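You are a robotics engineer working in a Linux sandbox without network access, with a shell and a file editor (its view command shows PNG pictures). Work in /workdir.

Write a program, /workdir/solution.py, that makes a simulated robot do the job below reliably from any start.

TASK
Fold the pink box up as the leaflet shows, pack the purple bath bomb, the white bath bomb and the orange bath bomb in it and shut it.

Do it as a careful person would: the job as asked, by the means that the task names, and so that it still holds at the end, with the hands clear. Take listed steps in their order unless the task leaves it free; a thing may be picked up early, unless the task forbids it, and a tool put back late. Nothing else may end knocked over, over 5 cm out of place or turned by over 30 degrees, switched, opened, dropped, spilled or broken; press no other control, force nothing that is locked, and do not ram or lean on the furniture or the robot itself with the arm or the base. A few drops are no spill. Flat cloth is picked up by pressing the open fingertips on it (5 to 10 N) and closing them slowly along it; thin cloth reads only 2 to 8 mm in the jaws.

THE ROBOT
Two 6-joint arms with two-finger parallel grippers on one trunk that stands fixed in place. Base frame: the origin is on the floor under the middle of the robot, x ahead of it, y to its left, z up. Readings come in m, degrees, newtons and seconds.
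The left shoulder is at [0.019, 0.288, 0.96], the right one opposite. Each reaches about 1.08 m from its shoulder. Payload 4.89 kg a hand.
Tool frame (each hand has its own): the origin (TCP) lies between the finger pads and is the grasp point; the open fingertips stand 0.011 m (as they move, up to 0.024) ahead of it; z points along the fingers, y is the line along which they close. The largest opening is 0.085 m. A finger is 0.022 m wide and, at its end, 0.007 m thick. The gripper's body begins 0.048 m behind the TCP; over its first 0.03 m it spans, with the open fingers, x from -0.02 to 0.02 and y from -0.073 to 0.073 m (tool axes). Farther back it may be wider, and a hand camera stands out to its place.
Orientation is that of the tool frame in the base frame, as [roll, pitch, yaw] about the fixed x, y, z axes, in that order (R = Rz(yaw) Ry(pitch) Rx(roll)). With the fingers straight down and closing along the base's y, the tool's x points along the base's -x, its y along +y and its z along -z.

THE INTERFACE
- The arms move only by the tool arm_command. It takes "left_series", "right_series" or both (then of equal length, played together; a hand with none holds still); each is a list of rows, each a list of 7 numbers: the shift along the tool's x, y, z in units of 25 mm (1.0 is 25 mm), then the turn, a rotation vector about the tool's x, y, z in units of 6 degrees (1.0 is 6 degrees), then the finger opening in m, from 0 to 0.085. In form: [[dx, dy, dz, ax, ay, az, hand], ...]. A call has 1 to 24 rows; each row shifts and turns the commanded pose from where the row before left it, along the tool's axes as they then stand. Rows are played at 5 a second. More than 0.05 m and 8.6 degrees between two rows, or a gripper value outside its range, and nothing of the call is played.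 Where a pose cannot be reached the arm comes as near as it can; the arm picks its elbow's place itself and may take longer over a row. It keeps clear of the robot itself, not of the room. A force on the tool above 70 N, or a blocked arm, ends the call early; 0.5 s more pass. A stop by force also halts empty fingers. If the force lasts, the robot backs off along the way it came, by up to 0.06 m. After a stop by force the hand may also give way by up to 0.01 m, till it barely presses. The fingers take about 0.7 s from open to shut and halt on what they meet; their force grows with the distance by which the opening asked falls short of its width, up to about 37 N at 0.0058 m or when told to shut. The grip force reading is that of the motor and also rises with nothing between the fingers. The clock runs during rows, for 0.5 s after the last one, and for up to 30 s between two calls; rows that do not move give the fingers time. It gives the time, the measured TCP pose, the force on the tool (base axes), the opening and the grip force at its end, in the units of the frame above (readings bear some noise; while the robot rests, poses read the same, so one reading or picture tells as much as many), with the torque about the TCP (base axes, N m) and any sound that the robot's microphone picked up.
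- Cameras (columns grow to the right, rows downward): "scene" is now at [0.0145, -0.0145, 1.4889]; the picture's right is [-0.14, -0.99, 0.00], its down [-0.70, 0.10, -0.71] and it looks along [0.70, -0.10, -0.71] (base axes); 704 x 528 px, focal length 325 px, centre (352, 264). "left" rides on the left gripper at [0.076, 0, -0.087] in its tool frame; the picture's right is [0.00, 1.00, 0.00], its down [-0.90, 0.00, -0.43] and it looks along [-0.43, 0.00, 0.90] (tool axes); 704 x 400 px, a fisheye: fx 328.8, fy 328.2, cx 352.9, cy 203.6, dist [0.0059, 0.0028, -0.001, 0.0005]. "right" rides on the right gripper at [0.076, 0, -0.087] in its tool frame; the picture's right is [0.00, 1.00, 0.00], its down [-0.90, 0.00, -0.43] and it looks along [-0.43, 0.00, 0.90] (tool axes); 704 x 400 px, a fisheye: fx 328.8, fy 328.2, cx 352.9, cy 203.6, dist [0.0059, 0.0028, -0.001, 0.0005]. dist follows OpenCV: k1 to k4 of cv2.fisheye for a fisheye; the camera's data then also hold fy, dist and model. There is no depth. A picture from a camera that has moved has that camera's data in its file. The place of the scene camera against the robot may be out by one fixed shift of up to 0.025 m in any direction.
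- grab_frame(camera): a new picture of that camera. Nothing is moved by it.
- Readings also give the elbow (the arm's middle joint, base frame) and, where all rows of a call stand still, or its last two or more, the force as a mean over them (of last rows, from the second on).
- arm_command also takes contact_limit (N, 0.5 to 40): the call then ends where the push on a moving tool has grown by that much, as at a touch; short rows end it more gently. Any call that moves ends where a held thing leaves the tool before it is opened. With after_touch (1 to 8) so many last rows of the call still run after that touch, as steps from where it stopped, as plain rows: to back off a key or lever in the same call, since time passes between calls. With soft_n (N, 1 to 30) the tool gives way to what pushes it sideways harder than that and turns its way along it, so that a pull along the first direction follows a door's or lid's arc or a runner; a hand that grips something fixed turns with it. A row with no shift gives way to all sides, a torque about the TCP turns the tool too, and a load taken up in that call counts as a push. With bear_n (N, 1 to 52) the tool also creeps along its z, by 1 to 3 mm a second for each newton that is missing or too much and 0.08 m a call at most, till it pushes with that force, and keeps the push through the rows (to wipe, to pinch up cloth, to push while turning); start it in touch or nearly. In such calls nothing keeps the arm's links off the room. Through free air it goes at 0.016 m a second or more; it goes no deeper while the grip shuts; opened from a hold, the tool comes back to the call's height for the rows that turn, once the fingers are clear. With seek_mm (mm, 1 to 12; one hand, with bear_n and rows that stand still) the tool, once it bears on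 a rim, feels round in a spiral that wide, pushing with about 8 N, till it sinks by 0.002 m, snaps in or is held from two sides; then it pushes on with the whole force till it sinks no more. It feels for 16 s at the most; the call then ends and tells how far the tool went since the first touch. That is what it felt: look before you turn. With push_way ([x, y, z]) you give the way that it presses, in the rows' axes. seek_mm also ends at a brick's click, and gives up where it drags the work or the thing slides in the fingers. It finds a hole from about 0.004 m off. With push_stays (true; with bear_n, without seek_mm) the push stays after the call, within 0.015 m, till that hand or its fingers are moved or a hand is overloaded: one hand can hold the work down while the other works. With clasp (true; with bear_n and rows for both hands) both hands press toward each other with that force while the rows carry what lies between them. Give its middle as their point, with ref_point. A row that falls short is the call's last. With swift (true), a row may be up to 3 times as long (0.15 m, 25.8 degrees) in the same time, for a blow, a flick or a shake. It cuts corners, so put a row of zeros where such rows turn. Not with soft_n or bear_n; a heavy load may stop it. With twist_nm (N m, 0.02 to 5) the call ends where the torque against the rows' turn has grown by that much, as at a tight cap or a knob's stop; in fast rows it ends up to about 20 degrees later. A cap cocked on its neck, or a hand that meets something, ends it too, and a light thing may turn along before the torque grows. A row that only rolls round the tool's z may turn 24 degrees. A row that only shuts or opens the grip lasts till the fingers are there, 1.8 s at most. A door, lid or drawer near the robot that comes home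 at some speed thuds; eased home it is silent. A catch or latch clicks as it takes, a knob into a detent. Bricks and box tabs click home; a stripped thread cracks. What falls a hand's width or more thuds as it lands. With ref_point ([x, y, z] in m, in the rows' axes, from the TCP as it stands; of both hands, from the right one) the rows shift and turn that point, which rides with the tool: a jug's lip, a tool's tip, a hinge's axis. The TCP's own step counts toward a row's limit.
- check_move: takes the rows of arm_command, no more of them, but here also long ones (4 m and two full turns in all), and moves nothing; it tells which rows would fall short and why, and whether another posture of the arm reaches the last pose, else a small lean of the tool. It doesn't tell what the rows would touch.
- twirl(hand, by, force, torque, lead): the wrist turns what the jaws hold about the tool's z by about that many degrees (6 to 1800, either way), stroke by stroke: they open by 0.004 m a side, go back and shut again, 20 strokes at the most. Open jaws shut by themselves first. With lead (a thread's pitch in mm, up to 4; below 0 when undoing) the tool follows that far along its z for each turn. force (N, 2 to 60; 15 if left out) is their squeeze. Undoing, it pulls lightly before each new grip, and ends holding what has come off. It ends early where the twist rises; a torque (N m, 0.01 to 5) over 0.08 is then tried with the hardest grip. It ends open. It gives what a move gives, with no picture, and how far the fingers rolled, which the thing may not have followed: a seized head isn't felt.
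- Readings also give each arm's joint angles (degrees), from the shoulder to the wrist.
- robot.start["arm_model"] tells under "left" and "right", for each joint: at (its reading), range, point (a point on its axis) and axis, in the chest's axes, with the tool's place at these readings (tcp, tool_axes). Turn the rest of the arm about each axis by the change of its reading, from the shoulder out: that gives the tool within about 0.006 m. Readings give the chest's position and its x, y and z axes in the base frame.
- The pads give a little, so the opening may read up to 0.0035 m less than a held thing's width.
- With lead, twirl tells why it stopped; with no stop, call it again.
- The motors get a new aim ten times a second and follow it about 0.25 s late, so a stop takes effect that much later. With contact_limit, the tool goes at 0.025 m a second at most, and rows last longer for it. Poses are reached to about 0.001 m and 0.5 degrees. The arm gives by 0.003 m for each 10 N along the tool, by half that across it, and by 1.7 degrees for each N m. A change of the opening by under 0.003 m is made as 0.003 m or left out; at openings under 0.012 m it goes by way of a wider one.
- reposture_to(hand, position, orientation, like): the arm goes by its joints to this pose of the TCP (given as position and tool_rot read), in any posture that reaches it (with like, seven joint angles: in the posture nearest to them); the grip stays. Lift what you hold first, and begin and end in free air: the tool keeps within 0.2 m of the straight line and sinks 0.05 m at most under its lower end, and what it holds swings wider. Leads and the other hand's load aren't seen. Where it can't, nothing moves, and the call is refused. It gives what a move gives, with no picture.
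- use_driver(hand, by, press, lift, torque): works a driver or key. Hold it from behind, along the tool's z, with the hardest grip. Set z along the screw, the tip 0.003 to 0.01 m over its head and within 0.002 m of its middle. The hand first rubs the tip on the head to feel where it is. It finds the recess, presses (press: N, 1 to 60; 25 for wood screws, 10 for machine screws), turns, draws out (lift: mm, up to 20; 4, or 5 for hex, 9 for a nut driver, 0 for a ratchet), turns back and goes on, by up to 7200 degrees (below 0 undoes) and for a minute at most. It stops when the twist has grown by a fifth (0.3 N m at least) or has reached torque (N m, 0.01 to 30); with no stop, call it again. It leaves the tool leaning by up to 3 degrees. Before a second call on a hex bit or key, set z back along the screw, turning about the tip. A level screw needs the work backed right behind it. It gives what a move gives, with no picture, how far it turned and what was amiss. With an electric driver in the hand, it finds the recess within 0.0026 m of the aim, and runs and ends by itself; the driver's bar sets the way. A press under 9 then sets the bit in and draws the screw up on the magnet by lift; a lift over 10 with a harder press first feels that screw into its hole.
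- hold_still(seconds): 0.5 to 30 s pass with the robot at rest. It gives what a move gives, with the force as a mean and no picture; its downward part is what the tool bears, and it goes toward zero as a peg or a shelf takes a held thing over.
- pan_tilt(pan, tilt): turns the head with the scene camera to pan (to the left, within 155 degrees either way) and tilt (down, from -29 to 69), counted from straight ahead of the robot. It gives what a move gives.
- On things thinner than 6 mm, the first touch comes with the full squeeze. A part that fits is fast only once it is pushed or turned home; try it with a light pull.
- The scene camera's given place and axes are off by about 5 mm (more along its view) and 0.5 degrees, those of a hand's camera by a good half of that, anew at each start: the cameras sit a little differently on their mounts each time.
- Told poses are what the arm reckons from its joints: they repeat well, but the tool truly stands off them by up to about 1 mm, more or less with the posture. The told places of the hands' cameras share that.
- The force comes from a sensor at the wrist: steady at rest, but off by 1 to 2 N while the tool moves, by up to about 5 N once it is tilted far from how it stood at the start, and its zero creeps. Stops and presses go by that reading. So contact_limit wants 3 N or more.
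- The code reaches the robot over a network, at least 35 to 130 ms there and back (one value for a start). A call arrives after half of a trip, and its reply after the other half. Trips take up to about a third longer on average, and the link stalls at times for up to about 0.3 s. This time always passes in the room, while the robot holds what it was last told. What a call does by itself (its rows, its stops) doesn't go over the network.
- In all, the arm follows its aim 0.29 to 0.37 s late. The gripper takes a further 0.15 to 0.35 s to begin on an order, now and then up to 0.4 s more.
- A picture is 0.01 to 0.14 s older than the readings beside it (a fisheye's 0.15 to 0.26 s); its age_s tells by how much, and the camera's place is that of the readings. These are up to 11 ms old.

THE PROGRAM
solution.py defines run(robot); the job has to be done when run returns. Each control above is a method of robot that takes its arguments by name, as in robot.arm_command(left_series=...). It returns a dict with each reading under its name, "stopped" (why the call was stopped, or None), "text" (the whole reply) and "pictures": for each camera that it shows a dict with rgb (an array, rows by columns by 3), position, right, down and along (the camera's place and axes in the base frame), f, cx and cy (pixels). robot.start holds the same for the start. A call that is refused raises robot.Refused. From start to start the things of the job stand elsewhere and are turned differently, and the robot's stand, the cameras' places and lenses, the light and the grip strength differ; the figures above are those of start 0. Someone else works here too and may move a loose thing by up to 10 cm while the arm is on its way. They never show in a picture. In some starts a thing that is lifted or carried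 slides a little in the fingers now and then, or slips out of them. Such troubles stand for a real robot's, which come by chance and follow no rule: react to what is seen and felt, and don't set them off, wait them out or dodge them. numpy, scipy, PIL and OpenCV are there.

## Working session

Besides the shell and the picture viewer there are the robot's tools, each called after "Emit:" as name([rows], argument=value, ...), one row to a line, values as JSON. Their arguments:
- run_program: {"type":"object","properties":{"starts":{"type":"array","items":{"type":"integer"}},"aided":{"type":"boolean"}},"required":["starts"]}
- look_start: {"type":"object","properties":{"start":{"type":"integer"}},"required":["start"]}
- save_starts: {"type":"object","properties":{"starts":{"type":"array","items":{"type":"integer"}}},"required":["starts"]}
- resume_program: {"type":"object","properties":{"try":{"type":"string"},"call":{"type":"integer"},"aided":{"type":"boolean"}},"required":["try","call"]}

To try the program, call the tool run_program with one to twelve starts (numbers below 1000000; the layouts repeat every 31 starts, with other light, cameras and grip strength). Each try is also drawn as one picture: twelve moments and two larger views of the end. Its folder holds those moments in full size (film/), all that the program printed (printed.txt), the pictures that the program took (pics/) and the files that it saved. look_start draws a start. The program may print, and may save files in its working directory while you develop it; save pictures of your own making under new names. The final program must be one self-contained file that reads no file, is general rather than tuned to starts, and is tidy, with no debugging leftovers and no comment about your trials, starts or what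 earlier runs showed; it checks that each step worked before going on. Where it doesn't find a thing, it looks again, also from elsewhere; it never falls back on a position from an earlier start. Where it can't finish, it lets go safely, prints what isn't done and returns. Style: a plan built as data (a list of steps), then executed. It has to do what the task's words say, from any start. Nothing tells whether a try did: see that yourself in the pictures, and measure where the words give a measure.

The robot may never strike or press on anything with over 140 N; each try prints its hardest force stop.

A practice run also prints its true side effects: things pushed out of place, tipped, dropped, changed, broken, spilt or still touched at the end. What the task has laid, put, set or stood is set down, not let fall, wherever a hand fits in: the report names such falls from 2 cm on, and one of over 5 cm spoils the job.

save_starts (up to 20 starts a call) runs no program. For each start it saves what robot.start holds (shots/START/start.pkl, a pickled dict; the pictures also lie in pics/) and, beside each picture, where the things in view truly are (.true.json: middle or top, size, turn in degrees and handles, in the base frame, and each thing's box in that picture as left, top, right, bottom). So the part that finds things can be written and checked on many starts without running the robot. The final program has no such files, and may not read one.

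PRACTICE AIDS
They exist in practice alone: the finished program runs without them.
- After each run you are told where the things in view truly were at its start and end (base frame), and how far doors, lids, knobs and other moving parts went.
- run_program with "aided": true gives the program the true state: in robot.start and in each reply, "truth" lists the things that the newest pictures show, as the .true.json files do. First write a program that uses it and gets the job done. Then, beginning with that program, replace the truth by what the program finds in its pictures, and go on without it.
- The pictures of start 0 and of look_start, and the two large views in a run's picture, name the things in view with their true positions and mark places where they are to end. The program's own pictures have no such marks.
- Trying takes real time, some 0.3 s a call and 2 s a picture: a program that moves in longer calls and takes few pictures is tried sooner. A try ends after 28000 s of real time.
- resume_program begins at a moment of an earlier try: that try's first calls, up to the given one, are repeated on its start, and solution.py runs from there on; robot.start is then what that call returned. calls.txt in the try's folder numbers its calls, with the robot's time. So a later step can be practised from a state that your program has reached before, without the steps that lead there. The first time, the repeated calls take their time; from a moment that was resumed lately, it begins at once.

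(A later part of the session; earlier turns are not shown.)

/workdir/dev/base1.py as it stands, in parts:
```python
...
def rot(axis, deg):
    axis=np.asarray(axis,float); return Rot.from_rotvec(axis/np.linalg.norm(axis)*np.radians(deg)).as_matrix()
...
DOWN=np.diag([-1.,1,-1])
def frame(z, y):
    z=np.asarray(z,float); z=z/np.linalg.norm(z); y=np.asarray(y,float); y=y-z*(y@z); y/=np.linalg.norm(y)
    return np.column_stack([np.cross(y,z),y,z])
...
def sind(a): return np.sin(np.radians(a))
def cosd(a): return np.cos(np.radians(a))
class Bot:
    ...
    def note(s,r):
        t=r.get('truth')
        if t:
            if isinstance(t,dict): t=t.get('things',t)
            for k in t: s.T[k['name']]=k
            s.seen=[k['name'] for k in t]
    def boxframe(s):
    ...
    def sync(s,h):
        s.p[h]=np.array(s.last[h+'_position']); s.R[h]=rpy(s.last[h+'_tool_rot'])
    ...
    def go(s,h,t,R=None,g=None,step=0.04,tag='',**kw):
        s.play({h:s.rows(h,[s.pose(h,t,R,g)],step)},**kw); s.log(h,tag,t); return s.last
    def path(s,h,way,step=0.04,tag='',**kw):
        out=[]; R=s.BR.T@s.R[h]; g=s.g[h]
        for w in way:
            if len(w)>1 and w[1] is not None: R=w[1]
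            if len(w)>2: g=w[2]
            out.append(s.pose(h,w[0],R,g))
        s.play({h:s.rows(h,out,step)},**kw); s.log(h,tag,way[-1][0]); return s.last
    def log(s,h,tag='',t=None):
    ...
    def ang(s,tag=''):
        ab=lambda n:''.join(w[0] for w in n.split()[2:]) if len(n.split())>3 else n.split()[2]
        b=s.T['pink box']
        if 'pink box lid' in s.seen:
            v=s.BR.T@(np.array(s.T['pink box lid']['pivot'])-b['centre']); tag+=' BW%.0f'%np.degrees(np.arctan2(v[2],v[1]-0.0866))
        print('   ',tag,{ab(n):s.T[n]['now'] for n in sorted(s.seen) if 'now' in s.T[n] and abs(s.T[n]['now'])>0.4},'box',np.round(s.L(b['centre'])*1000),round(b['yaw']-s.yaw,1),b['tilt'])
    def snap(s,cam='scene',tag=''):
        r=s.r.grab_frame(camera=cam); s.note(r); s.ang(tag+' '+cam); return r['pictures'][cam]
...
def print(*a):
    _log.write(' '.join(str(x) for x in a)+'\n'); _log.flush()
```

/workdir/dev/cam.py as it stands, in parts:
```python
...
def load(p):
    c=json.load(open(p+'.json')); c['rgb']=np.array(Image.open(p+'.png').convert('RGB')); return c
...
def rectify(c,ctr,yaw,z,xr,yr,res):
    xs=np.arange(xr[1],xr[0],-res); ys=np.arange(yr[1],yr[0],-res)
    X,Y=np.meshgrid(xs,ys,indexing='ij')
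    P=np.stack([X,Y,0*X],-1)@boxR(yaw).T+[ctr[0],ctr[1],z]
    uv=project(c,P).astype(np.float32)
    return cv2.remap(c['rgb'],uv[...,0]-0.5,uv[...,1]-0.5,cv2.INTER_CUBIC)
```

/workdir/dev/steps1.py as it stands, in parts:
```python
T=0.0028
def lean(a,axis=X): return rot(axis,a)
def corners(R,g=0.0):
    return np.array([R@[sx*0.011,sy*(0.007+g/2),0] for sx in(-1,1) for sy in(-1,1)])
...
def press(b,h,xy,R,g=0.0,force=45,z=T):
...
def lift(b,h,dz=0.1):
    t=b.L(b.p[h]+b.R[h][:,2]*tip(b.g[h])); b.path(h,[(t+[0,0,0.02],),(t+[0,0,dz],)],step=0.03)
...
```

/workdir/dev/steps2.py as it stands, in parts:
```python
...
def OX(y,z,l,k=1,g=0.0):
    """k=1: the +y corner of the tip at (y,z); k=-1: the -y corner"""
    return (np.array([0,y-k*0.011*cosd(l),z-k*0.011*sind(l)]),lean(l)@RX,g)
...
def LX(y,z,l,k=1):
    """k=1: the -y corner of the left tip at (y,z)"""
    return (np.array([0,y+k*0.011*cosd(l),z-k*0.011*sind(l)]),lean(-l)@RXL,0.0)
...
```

View /workdir/v/leaf2.png

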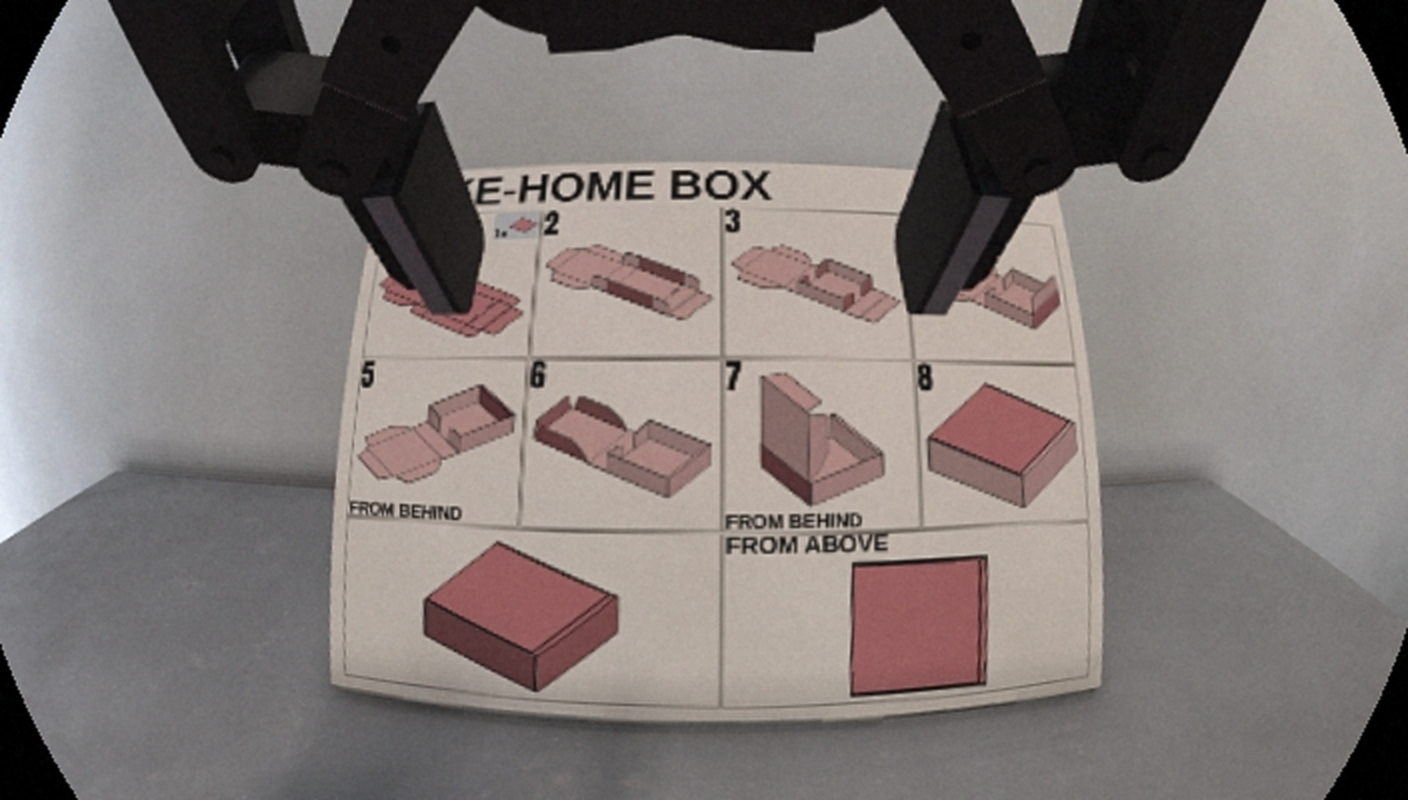

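View /workdir/v/m.png

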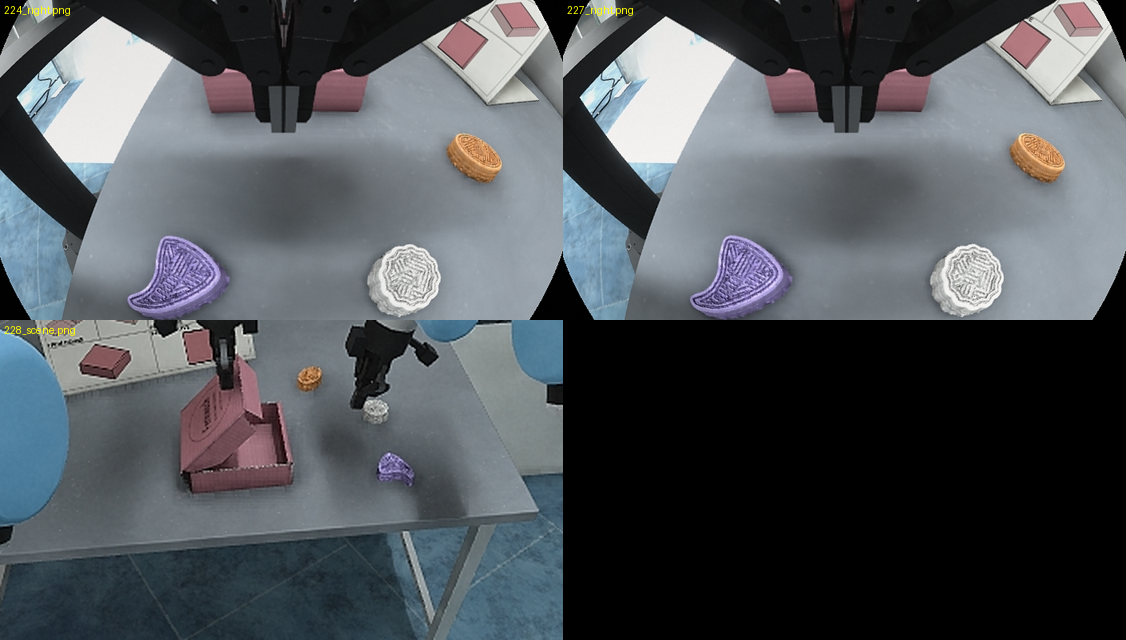

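View /workdir/v/rect.png

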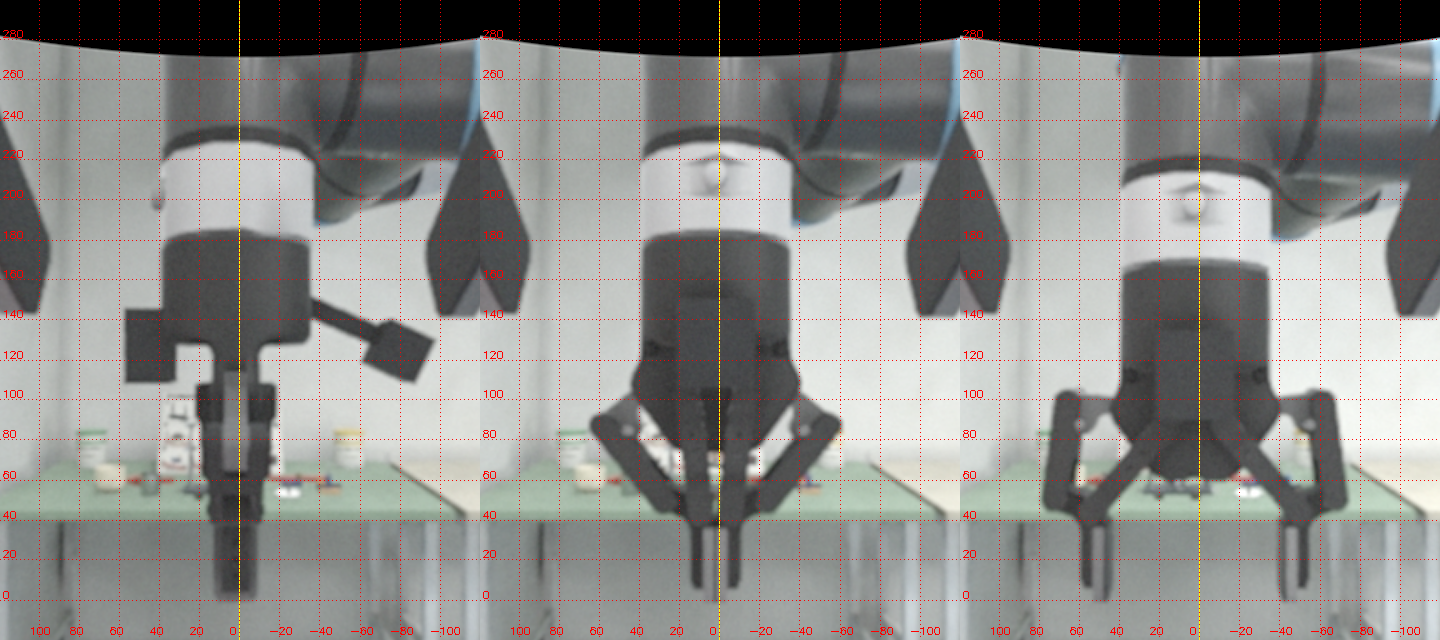

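```bash
cd /workdir; cat dev/cam.py dev/mont.py; ls runs/003*/pics runs/004*/pics | head -40
```

```text
import numpy as np, cv2, json, pickle
from PIL import Image
def project(c,P):
    d=np.asarray(P,float)-np.asarray(c['position'])
    x,y,z=d@np.asarray(c['right']),d@np.asarray(c['down']),d@np.asarray(c['along'])
    if c.get('model')=='fisheye':
        r=np.hypot(x,y)+1e-12; t=np.arctan2(r,z); k=c['dist']
        td=t*(1+k[0]*t**2+k[1]*t**4+k[2]*t**6+k[3]*t**8)
        return np.stack([c['cx']+c['f']*td*x/r,c['cy']+c['fy']*td*y/r],-1)
    z=np.maximum(z,1e-6)
    return np.stack([c['cx']+c['f']*x/z,c['cy']+c['f']*y/z],-1)
def load(p):
    c=json.load(open(p+'.json')); c['rgb']=np.array(Image.open(p+'.png').convert('RGB')); return c
def boxR(yaw):
    y=np.radians(yaw); return np.array([[np.cos(y),-np.sin(y),0],[np.sin(y),np.cos(y),0],[0,0,1]])
def rectify(c,ctr,yaw,z,xr,yr,res):
    xs=np.arange(xr[1],xr[0],-res); ys=np.arange(yr[1],yr[0],-res)
    X,Y=np.meshgrid(xs,ys,indexing='ij')
    P=np.stack([X,Y,0*X],-1)@boxR(yaw).T+[ctr[0],ctr[1],z]
    uv=project(c,P).astype(np.float32)
    return cv2.remap(c['rgb'],uv[...,0]-0.5,uv[...,1]-0.5,cv2.INTER_CUBIC)
import sys,glob,os,numpy as np
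from PIL import Image,ImageDraw
# usage: mont.py run [first] [count] [cols] [scale]
run=sorted(glob.glob('runs/'+sys.argv[1]+'*'))[-1] if sys.argv[1]!='-' else sorted(glob.glob('runs/*'))[-1]
fs=[f for f in sorted(glob.glob(run+'/pics/*.png'),key=lambda f:(int(os.path.basename(f).split('_')[0]),f)) if not os.path.basename(f).startswith('000')]
a=int(sys.argv[2]) if len(sys.argv)>2 else 0; n=int(sys.argv[3]) if len(sys.argv)>3 else 6; cols=int(sys.argv[4]) if len(sys.argv)>4 else 2; sc=float(sys.argv[5]) if len(sys.argv)>5 else 1
print(run,len(fs))
fs=fs[a:][:n]; W,Hh=int(704*sc),int(400*sc)
M=Image.new('RGB',(W*cols,Hh*((len(fs)+cols-1)//cols)))
for i,f in enumerate(fs):
    im=Image.open(f).convert('RGB')
    im=im.crop((176,164,528,364)) if 'scene' in f else im.rotate(180)
    im=im.resize((W,Hh),Image.LANCZOS); ImageDraw.Draw(im).text((4,4),os.path.basename(f),fill=(255,255,0))
    M.paste(im,(W*(i%cols),Hh*(i//cols)))
M.save('v/m.png')
runs/003_start0/pics:
000_left.json
000_left.png
000_right.json
000_right.png
000_scene.json
000_scene.png
002_left.json
002_left.png
004_left.json
004_left.png
007_left.json
007_left.png
009_left.json
009_left.png
011_left.json
011_left.png
014_left.json
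014_left.png

runs/004_start1/pics:
000_left.json
000_left.png
000_right.json
000_right.png
000_scene.json
000_scene.png
010_right.json
010_right.png
022_right.json
022_right.png
023_left.json
023_left.png
026_right.json
026_right.png
```

View /workdir/v/blank.png

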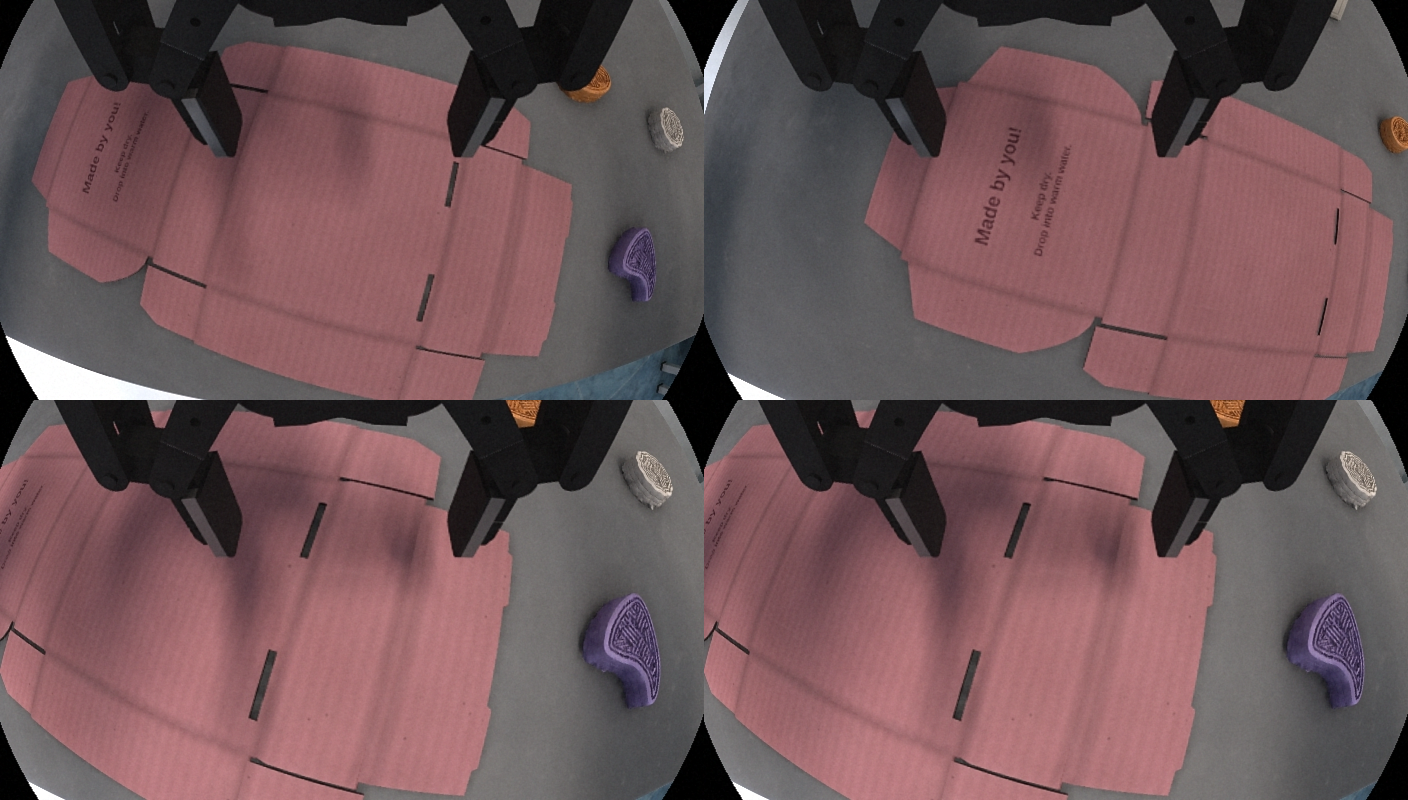

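```bash
cd /workdir; python3 - <<'E'
import sys; sys.path.insert(0,'dev')
from cam import *
import glob
t=json.load(open(glob.glob('shots/0/pics/*scene*.true.json')[0]))['things']
b=t[0]; print(b)
ims=[]
for n in ('009','011'):
    c=load('runs/003_start0/pics/%s_left'%n); print(c['position'])
    im=rectify(c,b['centre'],b['yaw'],0.7428,(-0.14,-0.05),(0.06,0.36),0.00025)
    im=np.ascontiguousarray(im)
    for y in range(60,360,10):
        u=int((0.36-y/1000)/0.00025); cv2.line(im,(u,0),(u,8),(255,255,0)); 
        if y%20==0: cv2.putText(im,str(y),(u-10,20),0,0.35,(255,255,0)); cv2.line(im,(u,25),(u,360),(0,200,200))
    for x in range(-140,-50,10):
        v=int((-0.05-x/1000)/0.00025); cv2.line(im,(0,v),(1200,v),(0,200,200)); cv2.putText(im,str(x),(2,v-2),0,0.35,(255,255,0))
    ims.append(im)
Image.fromarray(np.vstack(ims)).save('v/m.png')
E
```

```text
{'name': 'pink box', 'centre': [0.73, 0.008, 0.741], 'size': [0.163, 0.173, 0.003], 'yaw': -15.0, 'tilt': 0, 'foot_top_z': [0.74, 0.743], 'box': [280, 251, 344, 294]}
[0.6985, -0.0005, 0.9795]
[0.7387, 0.2006, 0.9795]
```

View /workdir/v/m.png

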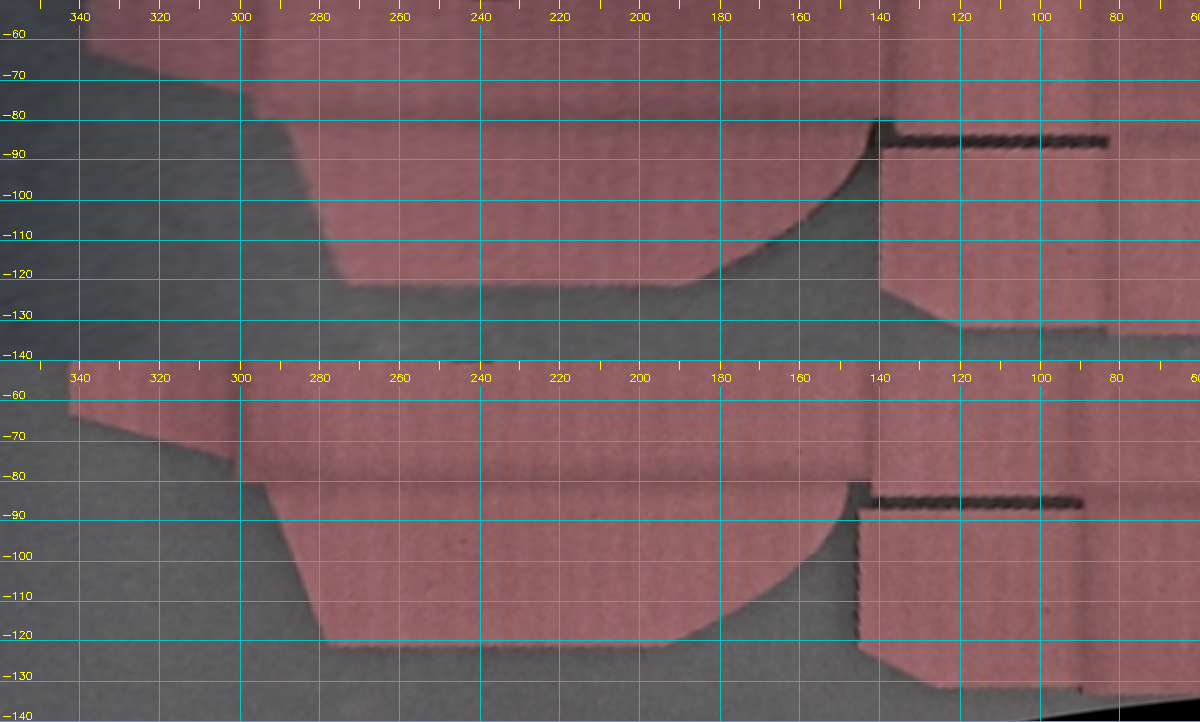

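```bash
cd /workdir; sed -n '/^def run/,$p' runs/028*/solution.py;  sed -n '/^def run/,$p' runs/027*/solution.py; cat runs/028*/log.txt | sed "s/'//g; s/\[ */[/g; s/  */ /g; s/: /:/g; s/, / /g; s/ *\]/]/g" | grep -o 'llw:[0-9.]*\|^[0-9]*s [a-z]* l .*F\[[^]]*\]' | head -32
```

```text
def run(robot):
    b=Bot(robot); b.boxframe()
    b.go('right',[0,-0.04,0.12]); 
    b.p['left']=b.p['left']-[0,0,0.022]
    lift(b,'left',0.13); b.sync('left'); b.go('left',[0,0.33,0.15],lean(-15)@rot(Z,-90)@DOWN); b.snap('left'); b.snap(); b.boxframe()
    b.go('right',[0,0.19,0.13],lean(30)@DOWN); b.sync('right')
    press(b,'right',(0,0.19),lean(30)@DOWN)
    RL=lean(-15)@rot(Z,-90)@DOWN
    flap2(b,'left',(-0.077,0.235),(-1,0),0.042,RL,165); b.boxframe()
    flap2(b,'left',(0.077,0.235),(1,0),0.042,RL,165); b.boxframe()
    flap2(b,'left',(0,0.3008),(0,1),0.042,DOWN,165); b.snap('left'); b.snap()
def run(robot):
    b=Bot(robot); b.boxframe(); h='right'
    raise2(b,h)
    for y,z in [(-0.070,0.023),(-0.076,0.023),(-0.080,0.023),(-0.083,0.023),(-0.083,0.019),(-0.083,0.015),(-0.083,0.011),(-0.083,0.007),(-0.083,0.003)]:
        b.path(h,[OX(y,z,0,-1)],step=0.003,tag=f'{y}'); b.ang()
    b.snap('left')
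    b.path('right',[OX(-0.05,0.016,0,-1)],step=0.005); b.ang(); b.snap('left')
242s edge l tip[-124. 224.9 2.5] err[-4. 0.5 0.8] F[-13.1 2.9 7.5]
244s edge l tip[-123.9 224.8 2.4] err[-5.1 0.4 0.8] F[-14.3 2.8 7.2]
247s arc l tip[-100.1 225.1 38.2] err[-4.9 0.7 5.8] F[-16.1 0.8 17.7]
llw:59.0
llw:26.3
253s over l tip[-58.8 224. 27.] err[-0.2 -0.4 1.9] F[-2. -1.4 4.4]
llw:132.7
255s over l tip[-52.3 224.5 16.] err[0.2 0.2 2.2] F[0.5 -0.9 5.7]
llw:156.3
256s over l tip[-51.8 224.5 13.8] err[0.9 0.3 2.3] F[0.6 -1.2 5.2]
llw:160.6
267s held l tip[-51.9 224.5 13.4] F[0.5 -0.8 4.6]
llw:161.5
llw:96.6
276s edge l tip[124.8 224.4 2.5] err[4.8 0.1 2.6] F[11.3 0.5 1.5]
277s edge l tip[123.4 225. 2.6] err[5.4 0.6 2.7] F[14.3 0.1 1.6]
281s arc l tip[100.8 225.3 38.7] err[5.9 0.9 8.8] F[13.1 -0.2 13.4]
llw:96.6
llw:96.6
287s over l tip[59.6 223.8 27.9] err[1. -0.5 2.9] F[2.1 -1.4 3.5]
llw:96.6
289s over l tip[53.3 223.9 16.9] err[0.8 -0.5 3.2] F[0.5 -0.6 4.6]
llw:96.6
290s over l tip[52. 224. 13.3] err[0.3 -0.8 2.7] F[-1.2 -1.5 5.8]
llw:96.6
300s held l tip[52.2 224.3 12.8] F[-0.5 -1.5 4.6]
llw:96.6
llw:96.6
310s edge l tip[-0. 348.9 -0.2] err[-0. 5.1 1.] F[-0.3 12.7 3.4]
311s edge l tip[-0. 348.5 -0.2] err[-0. 6.4 1.] F[0. 15.9 3.]
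314s arc l tip[-0. 324.9 36.5] err[-0. 6. 7.3] F[-4.5 13.9 18.]
llw:96.6
```

```bash
cd /workdir; cat >> dev/steps3.py <<'E'
def flap3(b,h,hinge,u,L,R,peak,dwell=10,N=12,first=70):
    hinge=np.array([*hinge,0.0]); u=np.array([*u,0.0])
    C=corners(R); off=u*(-(C@u).min())+Z*(-C[:,2].min())
    off=off-np.cross(Z,u)*(C[C[:,2]<C[:,2].min()+1e-4].mean(0)@np.cross(Z,u))
    pt=lambda a,z: hinge+u*a+Z*z+off
    b.go(h,pt(L+0.006,0.09),R,0.0); b.sync(h)
    b.path(h,[(pt(L+0.006,0.02),),(pt(L+0.006,0.004),)])
    f0=b.BR.T@np.array(b.last[h+'_contact_force'])
    rad=b.p[h]-np.array([0.06,0.42 if h=='left' else -0.42,0]); rad[2]=0; rad=b.BR.T@rad/np.linalg.norm(rad)
    z0=-0.0012-0.00012*N*max(0,u@rad)
    r=L-N*0.0004
    b.path(h,[(pt(L+0.005,-0.001),),(pt(r,z0),)],step=0.003,tag='edge')
    for i in range(3):
        n=(b.BR.T@np.array(b.last[h+'_contact_force'])-f0)@u
        if n>N-2: break
        r-=min(0.006,(N-n)*0.00055)
        b.go(h,pt(r,z0),step=0.003,tag='edge')
    way=[(pt((r-np.interp(a,[0,20],[0,0.002]))*cosd(a),z0+(r-np.interp(a,[0,20],[0,0.002]))*sind(a)),) for a in np.arange(5,first+1,5)]
    b.path(h,way,tag='arc'); b.ang()
    r=L+0.008
    b.path(h,[(pt(r*cosd(first-10),r*sind(first-10)),),(pt(r,r*sind(first-10)-0.01),),(pt(L+0.006,0.008),)],step=0.02); b.ang()
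    rho=L-0.009
    def at(a):
        r=np.interp(a,[0,60],[L-0.008,rho]); k=np.interp(a,[60,100],[0,1])
        return (pt(r*cosd(a)+k*T/2*sind(a),0.001+r*sind(a)-k*T/2*cosd(a)),)
    b.path(h,[at(a) for a in np.arange(15,peak,7.5)]+[at(peak)],tag='over'); b.ang()
    if dwell: b.last=b.r.hold_still(seconds=dwell); b.note(b.last); b.log(h,'held'); b.ang()
    if peak>140: b.path(h,[at(a) for a in np.linspace(peak,90,6)[1:]]+[(pt(0.02,rho+0.004),),(pt(0.03,0.09),)],step=0.02); b.ang()
    else: b.path(h,[at(a) for a in np.linspace(peak,40,6)[1:]]+[(pt(0.05,rho),),(pt(0.05,0.09),)],step=0.02); b.ang()
def lidframe(bw,lid):
    t=bw+lid
    return np.array([0,0.0866+0.0511*cosd(bw),0.0014+0.0511*sind(bw)]),np.array([0,cosd(t),sind(t)]),np.array([0,sind(t),-cosd(t)])
def V(bw,lid,s,beta,d,a,tt=None):
    """open fingers astride the lid's near edge: one tip on the lid a from the edge, the other d down the wing"""
    o,e,n=lidframe(bw,lid)
    A=o+e*s+n*0.0014+X*(-0.0784+a)
    if tt is not None: n=np.array([0,sind(tt),-cosd(tt)])
    zt=-n*cosd(beta)+X*sind(beta); yt=X*cosd(beta)+n*sind(beta)
    return (A-yt*d/2,frame(zt,-yt),d)
E
./mk dev/base1.py dev/steps1.py dev/steps2.py dev/steps3.py <<'E'
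def run(robot):
    b=Bot(robot); b.boxframe(); h='left'
    b.go('right',[0,-0.04,0.12]); 
    b.p['left']=b.p['left']-[0,0,0.022]
    lift(b,'left',0.13); b.sync('left'); b.go('left',[0,0.33,0.15],lean(-15)@rot(Z,-90)@DOWN); b.snap('left'); b.snap(); b.boxframe()
    b.go('right',[0,0.19,0.13],lean(30)@DOWN); b.sync('right')
    press(b,'right',(0,0.19),lean(30)@DOWN)
    RL=lean(-15)@rot(Z,-90)@DOWN
    flap3(b,'left',(-0.077,0.235),(-1,0),0.042,RL,95,0); b.boxframe()
    flap3(b,'left',(0.077,0.235),(1,0),0.042,RL,160); b.boxframe()
    flap3(b,'left',(0,0.3008),(0,1),0.042,DOWN,167); b.snap('left'); b.snap()
    lift(b,'right',0.13); b.sync('right'); b.boxframe()
    r='right'; l=15
    b.path(r,[OX(-0.083,0.12,l)]); b.sync(r); b.path(r,[OX(-0.083,0.062,l)]); b.path(r,[OX(-0.083,0.057-0.016,l)],step=0.004,tag='press'); b.snap(); b.boxframe()
    L=0.2156
    b.path(h,[LX(0.312,0.10,0)]); b.sync(h)
    b.path(h,[LX(0.312,0.02,0),LX(0.312,0.0005,0),LX(0.0866+L-0.004,0.0,0)],step=0.01,tag='edge'); b.ang()
    b.path(h,[LX(0.0866+r*cosd(a),r*sind(a),np.interp(a,[0,90],[0,10])) for a,r in [(5,.211),(10,.211),(20,.211),(30,.211),(40,.2105),(50,.21),(55,.209),(60,.208)]],step=0.02,tag='up'); b.ang()
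    b.last=b.r.hold_still(seconds=5); b.note(b.last); b.log(h,'held'); b.ang()
    b.path(h,[LX(0.0866+r*cosd(a),r*sind(a),10) for a,r in [(50,.21),(40,.211),(30,.213),(25,0.218),(20,0.235)]],step=0.02); b.snap()
E
```

```text
(no output)
```

Emit:
resume_program(try="027_start1", call=91, aided=true)

```text
start 1: the program ran to its end; ended at 344 s after 49 calls; force stops 0; side effects: kueh box roll is still touched; picture: runs/038_start1/film.png
truly, at the start (base frame, m): pink box middle [0.752, -0.011, 0.741], turned 1.0 degrees; purple bath bomb middle [0.678, -0.289, 0.75], turned 148.0 degrees; pink box inside top [0.752, -0.009, 0.743], turned 1.0 degrees; white bath bomb middle [0.838, -0.285, 0.751], turned -41.0 degrees; orange bath bomb middle [0.955, -0.172, 0.75], turned 141.0 degrees; pink box left back ear middle [0.643, 0.099, 0.741], turned to 0.0 degrees (shut 90.0, open 0.0); pink box left side middle [0.645, -0.013, 0.741], turned to -0.0 degrees (shut 90.0, open 0.0); pink box left lid wing middle [0.652, 0.21, 0.741], turned to 0.0 degrees (shut 90.0, open 0.0); pink box back wall middle [0.75, 0.101, 0.741], turned to -0.0 degrees (shut 90.0, open 0.0); pink box lid middle [0.749, 0.208, 0.741], turned to 0.0 degrees (shut 90.0, open 0.0); pink box left front ear middle [0.647, -0.125, 0.741], turned to -0.0 degrees (shut 90.0, open 0.0); pink box inner wall middle [0.755, -0.181, 0.741], turned to -0.0 degrees (shut 90.0, open 0.0); pink box lid flap middle [0.747, 0.311, 0.741], turned to 0.0 degrees (shut 90.0, open 0.0); pink box wall top middle [0.754, -0.152, 0.741], turned to -0.0 degrees (shut 90.0, open 0.0); pink box front wall middle [0.754, -0.123, 0.741], turned to -0.0 degrees (shut 90.0, open 0.0);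 pink box right back ear middle [0.857, 0.102, 0.741], turned to 0.0 degrees (shut 90.0, open 0.0)
truly, at the end (base frame, m): pink box middle [0.749, -0.013, 0.741], turned 1.0 degrees; purple bath bomb middle [0.678, -0.289, 0.75], turned 148.0 degrees; pink box inside top [0.749, -0.011, 0.743], turned 1.0 degrees; white bath bomb middle [0.838, -0.285, 0.751], turned -41.0 degrees; orange bath bomb middle [0.955, -0.172, 0.75], turned 141.0 degrees; pink box wall top middle [0.751, -0.096, 0.793], turned to 79.6 degrees (shut 90.0, open 0.0); pink box front wall middle [0.751, -0.099, 0.767], turned to 89.8 degrees (shut 90.0, open 0.0); pink box inner wall middle [0.75, -0.092, 0.768], turned to 99.4 degrees (shut 90.0, open 0.0); pink box lid flap middle [0.743, 0.279, 0.792], turned to 97.7 degrees (shut 90.0, open 0.0); pink box lid middle [0.744, 0.205, 0.757], turned to 8.8 degrees (shut 90.0, open 0.0); pink box left side middle [0.667, -0.014, 0.767], turned to 88.7 degrees (shut 90.0, open 0.0); pink box right side middle [0.831, -0.011, 0.767], turned to 88.7 degrees (shut 90.0, open 0.0); pink box right lid wing middle [0.821, 0.207, 0.777], turned to 89.9 degrees (shut 90.0, open 0.0); pink box left lid wing middle [0.654, 0.204, 0.772], turned to 47.2 degrees (shut 90.0, open 0.0); pink box left back ear middle [0.693, 0.07, 0.768], turned to 88.1 degrees (shut 90.0, open 0.0); pink box right back ear middle [0.801, 0.073, 0.768], turned to 88.1 degrees (shut 90.0, open 0.0)
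truly, parts that move: pink box left back ear turns from 90 (shut) to 0 (open) degrees: 0 at the start, 0 to 88.2 on the way, 88.1 at the end; pink box left side turns from 90 (shut) to 0 (open) degrees: -0 at the start, -0 to 88.7 on the way, 88.7 at the end; pink box left lid wing turns from 90 (shut) to 0 (open) degrees: 0 at the start, 0 to 96.5 on the way, 47.2 at the end; pink box back wall turns from 90 (shut) to 0 (open) degrees: -0 at the start, -0.2 to 0.4 on the way, -0.1 at the end; pink box lid turns from 90 (shut) to 0 (open) degrees: 0 at the start, -0.5 to 8.8 on the way, 8.8 at the end; pink box left front ear turns from 90 (shut) to 0 (open) degrees: -0 at the start, -0 to 89.6 on the way, 89.6 at the end; pink box inner wall turns from 90 (shut) to 0 (open) degrees: -0 at the start, -0 to 99.4 on the way, 99.4 at the end; pink box lid flap turns from 90 (shut) to 0 (open) degrees: 0 at the start, 0 to 163.9 on the way, 97.7 at the end
```

```bash
cd /workdir; cat > lg2 <<'E'
#!/bin/bash
./lg 400 | sed 's/fw:[0-9.]* //; s/iw:[0-9.]* //; s/ wt:[0-9.]*//; s/ *lfe:[0-9.]*//; s/ rbe:[0-9.]*//; s/ rs:[0-9.]*//; s/ rfe:[0-9.]*//' | cut -c1-${1:-200}
E
chmod +x lg2; ./lg2 | tail -n +10; tail -1 $(ls -d runs/* | tail -1)/calls.txt
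```

```text
239s l tip[-131.2 224.2 92.3] err[0.8 -0.2 -0.6] F[-0.4 -0.3 -0.3] g0.0 
240s l tip[-131.6 224.4 7.4] err[0.4 -0. 0.5] F[-0.3 -0.3 0.6] g0.0 
242s edge l tip[-124. 224.8 2.5] err[-2.8 0.4 0.8] F[-8.9 2.2 4.] g0.0 
244s edge l tip[-123.4 224.7 2.4] err[-4.1 0.4 0.7] F[-14.6 0.2 4.8] g0.0 dR0.9
247s arc l tip[-99. 224.8 38.9] err[-3.6 0.4 5.9] F[-15.5 1.8 18.5] g0.0  BW-1 {lbe:88.2 llw:60.5 ls:88.7} box [0. -0. 2.] -0.2 0
249s l tip[-131.6 224.1 11.5] err[0.4 -0.3 0.6] F[0.3 -0.5 0.3] g0.0  BW-1 {lbe:88.2 llw:27.2 ls:88.7} box [0. -0. 2.] -0.2 0
252s over l tip[-82.5 224.2 36.5] err[-0.1 -0.2 -0.3] F[-3.9 -0.7 -0.5] g0.0  BW-1 {lbe:88.2 llw:96.5 ls:88.7} box [0. -0. 2.] -0.2 0
255s l tip[-134.1 224.3 93.2] err[-0.1 -0.1 0.3] F[0.6 -0.9 0.3] g0.0  BW-1 {lbe:88.2 llw:47.5 ls:88.7} box [0. -0. 2.] -0.2 0
257s l tip[132. 223.8 93.3] err[-0. -0.6 0.4] F[0.1 -0.6 0.7] g0.0 
258s l tip[132.9 224. 6.8] err[0.9 -0.4 -0.1] F[-0.3 -0.4 0.2] g0.0 
260s edge l tip[125.2 224. 2.7] err[4. -0.4 2.4] F[9.5 -2.2 2.4] g0.0 
262s edge l tip[124.9 224.1 2.7] err[5. -0.3 2.4] F[10.8 -2.2 1.9] g0.0 dR1.0
265s arc l tip[101.4 224.5 38.9] err[5.8 0.1 6.7] F[11. -1.1 10.1] g0.0 dR1.3 BW-1 {lbe:88.2 llw:47.4 ls:88.7 rlw:60.2} box [-0. 0. 2.] 0.3 0
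267s l tip[133. 223.4 10.8] err[1. -1. -0.1] F[0.3 -0.4 0.3] g0.0  BW-1 {lbe:88.2 llw:47.4 ls:88.7 rlw:27.1} box [-0. 0. 2.] 0.3 0
272s over l tip[54.9 224.2 19.5] err[1.4 -0.2 3.] F[0.3 0.1 5.7] g0.0  BW-1 {lbe:88.2 llw:47.4 ls:88.7 rlw:149.4} box [-0. 0. 2.] 0.3 0
283s held l tip[54.7 224.1 18.9] F[0.4 -0.7 5.2] g0.0  BW-1 {lbe:88.1 llw:47.4 ls:88.7 rlw:151.0} box [-0. 0. 2.] 0.3 0
285s l tip[114.7 224.2 93.1] err[0.7 -0.2 0.2] F[0.3 -1.1 0.] g0.0  BW-1 {lbe:88.1 llw:47.4 ls:88.7 rlw:90.0} box [-0. 0. 2.] 0.3 0
288s l tip[1.2 355.7 89.8] err[1.2 -0.1 -0.2] F[0.1 -0. 0.1] g0.0 
290s l tip[-0.3 355.3 4.8] err[-0.3 -0.5 0.8] F[0.3 0.6 0.3] g0.0 
292s edge l tip[0.1 349.4 -0.4] err[0.1 4.4 0.8] F[-0.9 10.5 2.6] g0.0 
293s edge l tip[0.1 349. -0.3] err[0.1 5.1 0.9] F[-0.2 13. 0.7] g0.0 
297s arc l tip[0.1 324.4 37.2] err[0.1 5. 6.4] F[-2.5 11.3 15.1] g0.0  BW-1 {lbe:88.1 llw:47.4 ls:88.7 lf:64.2 rlw:90.0} box [-0. 0. 2.] 0.0 0
298s l tip[-0.1 355.6 8.6] err[-0.1 -0.2 0.6] F[0. 1.2 0.1] g0.0  BW-1 {lbe:88.1 llw:47.4 ls:88.7 lf:29.5 rlw:90.0} box [-0. 0. 2.] 0.0 0
304s over l tip[-0.1 275.7 12.1] err[-0.1 -0.3 2.3] F[0.6 0.6 3.1] g0.0  BW-1 {lbe:88.1 llw:47.4 ls:88.7 lf:161.9 rlw:90.0} box [-0. 0. 2.] 0.0 0
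314s held l tip[-0.3 275.8 11.] F[-0.4 1.5 2.1] g0.0  BW-1 {lbe:88.1 llw:47.4 ls:88.7 lf:163.9 rlw:90.0} box [-0. 0. 2.] 0.0 0
317s l tip[-0.2 338.1 90.8] err[-0.2 0.3 0.8] F[1. 1.1 0.3] g0.0  BW-1 {lbe:88.1 llw:47.4 ls:88.7 lf:98.0 rlw:90.0} box [-0. 0. 2.] 0.0 0 left BW-1 {iw:99.4 lbe:88.1 llw:47.4 ls:88.7 lf:98.0 rbe:88.2 
319s r tip[-4.3 189.7 110.] err[-0.2 0. -0.3] F[-0.4 -0.4 -0.1] g0.0 
322s r tip[-0.1 -94.1 116.8] err[-0.1 -0.5 -0.3] F[0.6 -0.3 0.2] g0.0 
323s r tip[-0.8 -93.6 59.] err[-0.8 0. -0.2] F[-0.2 0.1 0.7] g0.0 
325s press r tip[-0.5 -93.3 52.] err[-0.5 0.3 13.8] F[-8. -1.3 29.] g0.0 dR0.8 scene BW0 {lbe:88.1 llw:47.4 ls:88.7 lf:98.0 rlw:89.9} box [0. 0. 2.] -0.0 0
329s l tip[-0.1 323.4 100.] err[-0.1 0.4 -0.] F[0.6 0.8 0.3] g0.0 
332s edge l tip[0.3 313.2 -0.1] err[0.3 4. -0.1] F[-0.4 9. 1.5] g0.0  BW0 {lbe:88.1 llw:47.4 ls:88.7 lf:98.0 rlw:89.9} box [0. 0. 2.] -0.0 0
335s up l tip[0.5 201.3 178.8] err[0.5 -0.2 -0.] F[0.6 0.3 0.5] g0.0  BW2 {lbe:88.1 llw:47.2 ls:88.7 lid:8.8 lf:97.7 rlw:89.9} box [0. -1. 1.] -0.0 0
341s held l tip[0.6 201.5 178.8] F[0.7 0.3 0.5] g0.0  BW2 {lbe:88.1 llw:47.2 ls:88.7 lid:8.8 lf:97.7 rlw:89.9} box [1. -1. 1.] -0.0 0
343s l tip[-0. 318.5 77.8] err[-0. 0.3 -0.6] F[0.5 -0.4 0.2] g0.0  scene BW2 {lbe:88.1 llw:47.2 ls:88.7 lid:8.8 lf:97.7 rlw:89.9} box [1. -1. 1.] -0.0 0
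140 343.5 s grab_frame
```

```bash
cd /workdir; cat >> dev/steps3.py <<'E'
def V(bw,lid,s,gam,beta,g,a):
    o,e,n=lidframe(bw,lid)
    A=o+e*s+n*0.0014+X*(-0.0784+a)
    yt=X*cosd(beta)+n*sind(beta); zp=-n*cosd(beta)+X*sind(beta)
    zt=zp*cosd(gam)-e*sind(gam); xe=e*cosd(gam)+zp*sind(gam)
    return (A-yt*g/2-xe*0.011,frame(zt,yt),g)
E
./mk dev/base1.py dev/steps1.py dev/steps2.py dev/steps3.py <<'E'
def run(robot):
    b=Bot(robot); b.boxframe(); h='left'; b.g['right']=0.0; b.g['left']=0.0
    b.p['right']=b.p['right']-[0,0,0.0138]
    a=0.031; dx=X*(-0.0784+a)
    sh=lambda w:(w[0]+dx,)+w[1:]
    b.path(h,[sh(LX(0.315,0.04,25))]); b.sync(h)
    b.path(h,[sh(LX(0.315,0.013,25)),sh(LX(0.28,0.013,25))]); b.ang()
    b.path(h,[V(bw,lid,s,135-bw-lid,0,0.0,a) for bw,lid,s in [(5,12,.125),(15,16,.118),(30,20,.12),(45,25,.123),(60,30,.126),(72,33,.13)]],step=0.015,tag='up'); b.ang()
    b.path(h,[V(72,33,.13,30,0,g,a) for g in (.01,.02,.03,.04,.045,.045)],tag='open'); b.ang()
    for k in [(75,33,.131,27,15,.045),(78,33,.132,24,30,.045),(80,33,.133,22,40,.045),(83,33,.134,19,50,.045),(88,34,.135,13,50,.045),(90,40,.135,5,50,.045),(90,50,.135,0,50,.045),(90,62,.135,0,50,.045),(90,62,.135,0,30,.055),(90,62,.135,0,0,.055)]:
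        b.path(h,[V(*k,a)],step=0.015,tag=str(k)); b.ang()
    b.snap()
    b.path(h,[V(90,66,.135,0,-8,g,a) for g in (.055,.04,.03,.02,.01,0,0)],tag='shut'); b.ang()
    b.path(h,[V(90,73,.135,0,0,0,a)]); b.ang()
    b.path('right',[OX(-0.083,0.07,15),OX(-0.2,0.1,15)],step=0.01,tag='off'); b.ang()
    for k in (82,88,92,94):
        b.path(h,[V(90,k,.135,0,0,0,a)],step=0.015,tag=str(k)); b.ang()
    b.last=b.r.hold_still(seconds=10); b.note(b.last); b.log(h,'held'); b.ang()
    b.path(h,[V(90,85,.135,0,0,0,a)]); b.ang()
    b.path(h,[V(90,40,.135,20,0,0,a)]); b.snap('right'); b.snap()
    b.last=b.r.hold_still(seconds=30); b.note(b.last); b.log(h,'held'); b.ang()
E
```

```text
(no output)
```

Emit:
resume_program(try="038_start1", call=140, aided=true)

```text
start 1: the program ran to its end; ended at 426 s after 28 calls; force stops 0; side effects: kueh box lid is still touched; picture: runs/039_start1/film.png
truly, at the start (base frame, m): pink box middle [0.752, -0.011, 0.741], turned 1.0 degrees; purple bath bomb middle [0.678, -0.289, 0.75], turned 148.0 degrees; pink box inside top [0.752, -0.009, 0.743], turned 1.0 degrees; white bath bomb middle [0.838, -0.285, 0.751], turned -41.0 degrees; orange bath bomb middle [0.955, -0.172, 0.75], turned 141.0 degrees; pink box left back ear middle [0.643, 0.099, 0.741], turned to 0.0 degrees (shut 90.0, open 0.0); pink box left side middle [0.645, -0.013, 0.741], turned to -0.0 degrees (shut 90.0, open 0.0); pink box left lid wing middle [0.652, 0.21, 0.741], turned to 0.0 degrees (shut 90.0, open 0.0); pink box back wall middle [0.75, 0.101, 0.741], turned to -0.0 degrees (shut 90.0, open 0.0); pink box lid middle [0.749, 0.208, 0.741], turned to 0.0 degrees (shut 90.0, open 0.0); pink box left front ear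 middle [0.647, -0.125, 0.741], turned to -0.0 degrees (shut 90.0, open 0.0); pink box inner wall middle [0.755, -0.181, 0.741], turned to -0.0 degrees (shut 90.0, open 0.0); pink box lid flap middle [0.747, 0.311, 0.741], turned to 0.0 degrees (shut 90.0, open 0.0); pink box wall top middle [0.754, -0.152, 0.741], turned to -0.0 degrees (shut 90.0, open 0.0); pink box front wall middle [0.754, -0.123, 0.741], turned to -0.0 degrees (shut 90.0, open 0.0); pink box right back ear middle [0.857, 0.102, 0.741], turned to 0.0 degrees (shut 90.0, open 0.0)
truly, at the end (base frame, m): pink box middle [0.754, -0.037, 0.741], turned 8.0 degrees; purple bath bomb middle [0.678, -0.289, 0.75], turned 148.0 degrees; pink box inside top [0.753, -0.035, 0.743], turned 8.0 degrees; white bath bomb middle [0.838, -0.285, 0.751], turned -41.0 degrees; orange bath bomb middle [0.955, -0.172, 0.75], turned 141.0 degrees; pink box lid flap middle [0.754, -0.041, 0.907], turned to 97.8 degrees (shut 90.0, open 0.0); pink box left lid wing middle [0.65, 0.006, 0.859], turned to -3.3 degrees (shut 90.0, open 0.0); pink box lid middle [0.745, 0.021, 0.855], turned to 57.0 degrees (shut 90.0, open 0.0); pink box right lid wing middle [0.824, 0.014, 0.847], turned to 89.8 degrees (shut 90.0, open 0.0); pink box wall top middle [0.766, -0.119, 0.793], turned to 77.3 degrees (shut 90.0, open 0.0); pink box left back ear middle [0.689, 0.039, 0.767], turned to 88.3 degrees (shut 90.0, open 0.0); pink box left side middle [0.673, -0.048, 0.767], turned to 89.1 degrees (shut 90.0, open 0.0); pink box front wall middle [0.766, -0.122, 0.767], turned to 89.6 degrees (shut 90.0, open 0.0); pink box back wall middle [0.74, 0.058, 0.765], turned to 68.4 degrees (shut 90.0, open 0.0); pink box left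 front ear middle [0.714, -0.127, 0.767], turned to 89.6 degrees (shut 90.0, open 0.0); pink box inner wall middle [0.765, -0.115, 0.769], turned to 101.7 degrees (shut 90.0, open 0.0)
truly, parts that move: pink box left back ear turns from 90 (shut) to 0 (open) degrees: 0 at the start, 0 to 104 on the way, 88.3 at the end; pink box left side turns from 90 (shut) to 0 (open) degrees: -0 at the start, -0 to 89.1 on the way, 89.1 at the end; pink box left lid wing turns from 90 (shut) to 0 (open) degrees: 0 at the start, -18.5 to 96.5 on the way, -3.3 at the end; pink box back wall turns from 90 (shut) to 0 (open) degrees: -0 at the start, -0.2 to 90.6 on the way, 68.4 at the end; pink box lid turns from 90 (shut) to 0 (open) degrees: 0 at the start, -0.5 to 89.5 on the way, 57 at the end; pink box left front ear turns from 90 (shut) to 0 (open) degrees: -0 at the start, -0 to 90.9 on the way, 89.6 at the end; pink box inner wall turns from 90 (shut) to 0 (open) degrees: -0 at the start, -0 to 101.7 on the way, 101.7 at the end; pink box lid flap turns from 90 (shut) to 0 (open) degrees: 0 at the start, 0 to 163.9 on the way, 97.8 at the end
```

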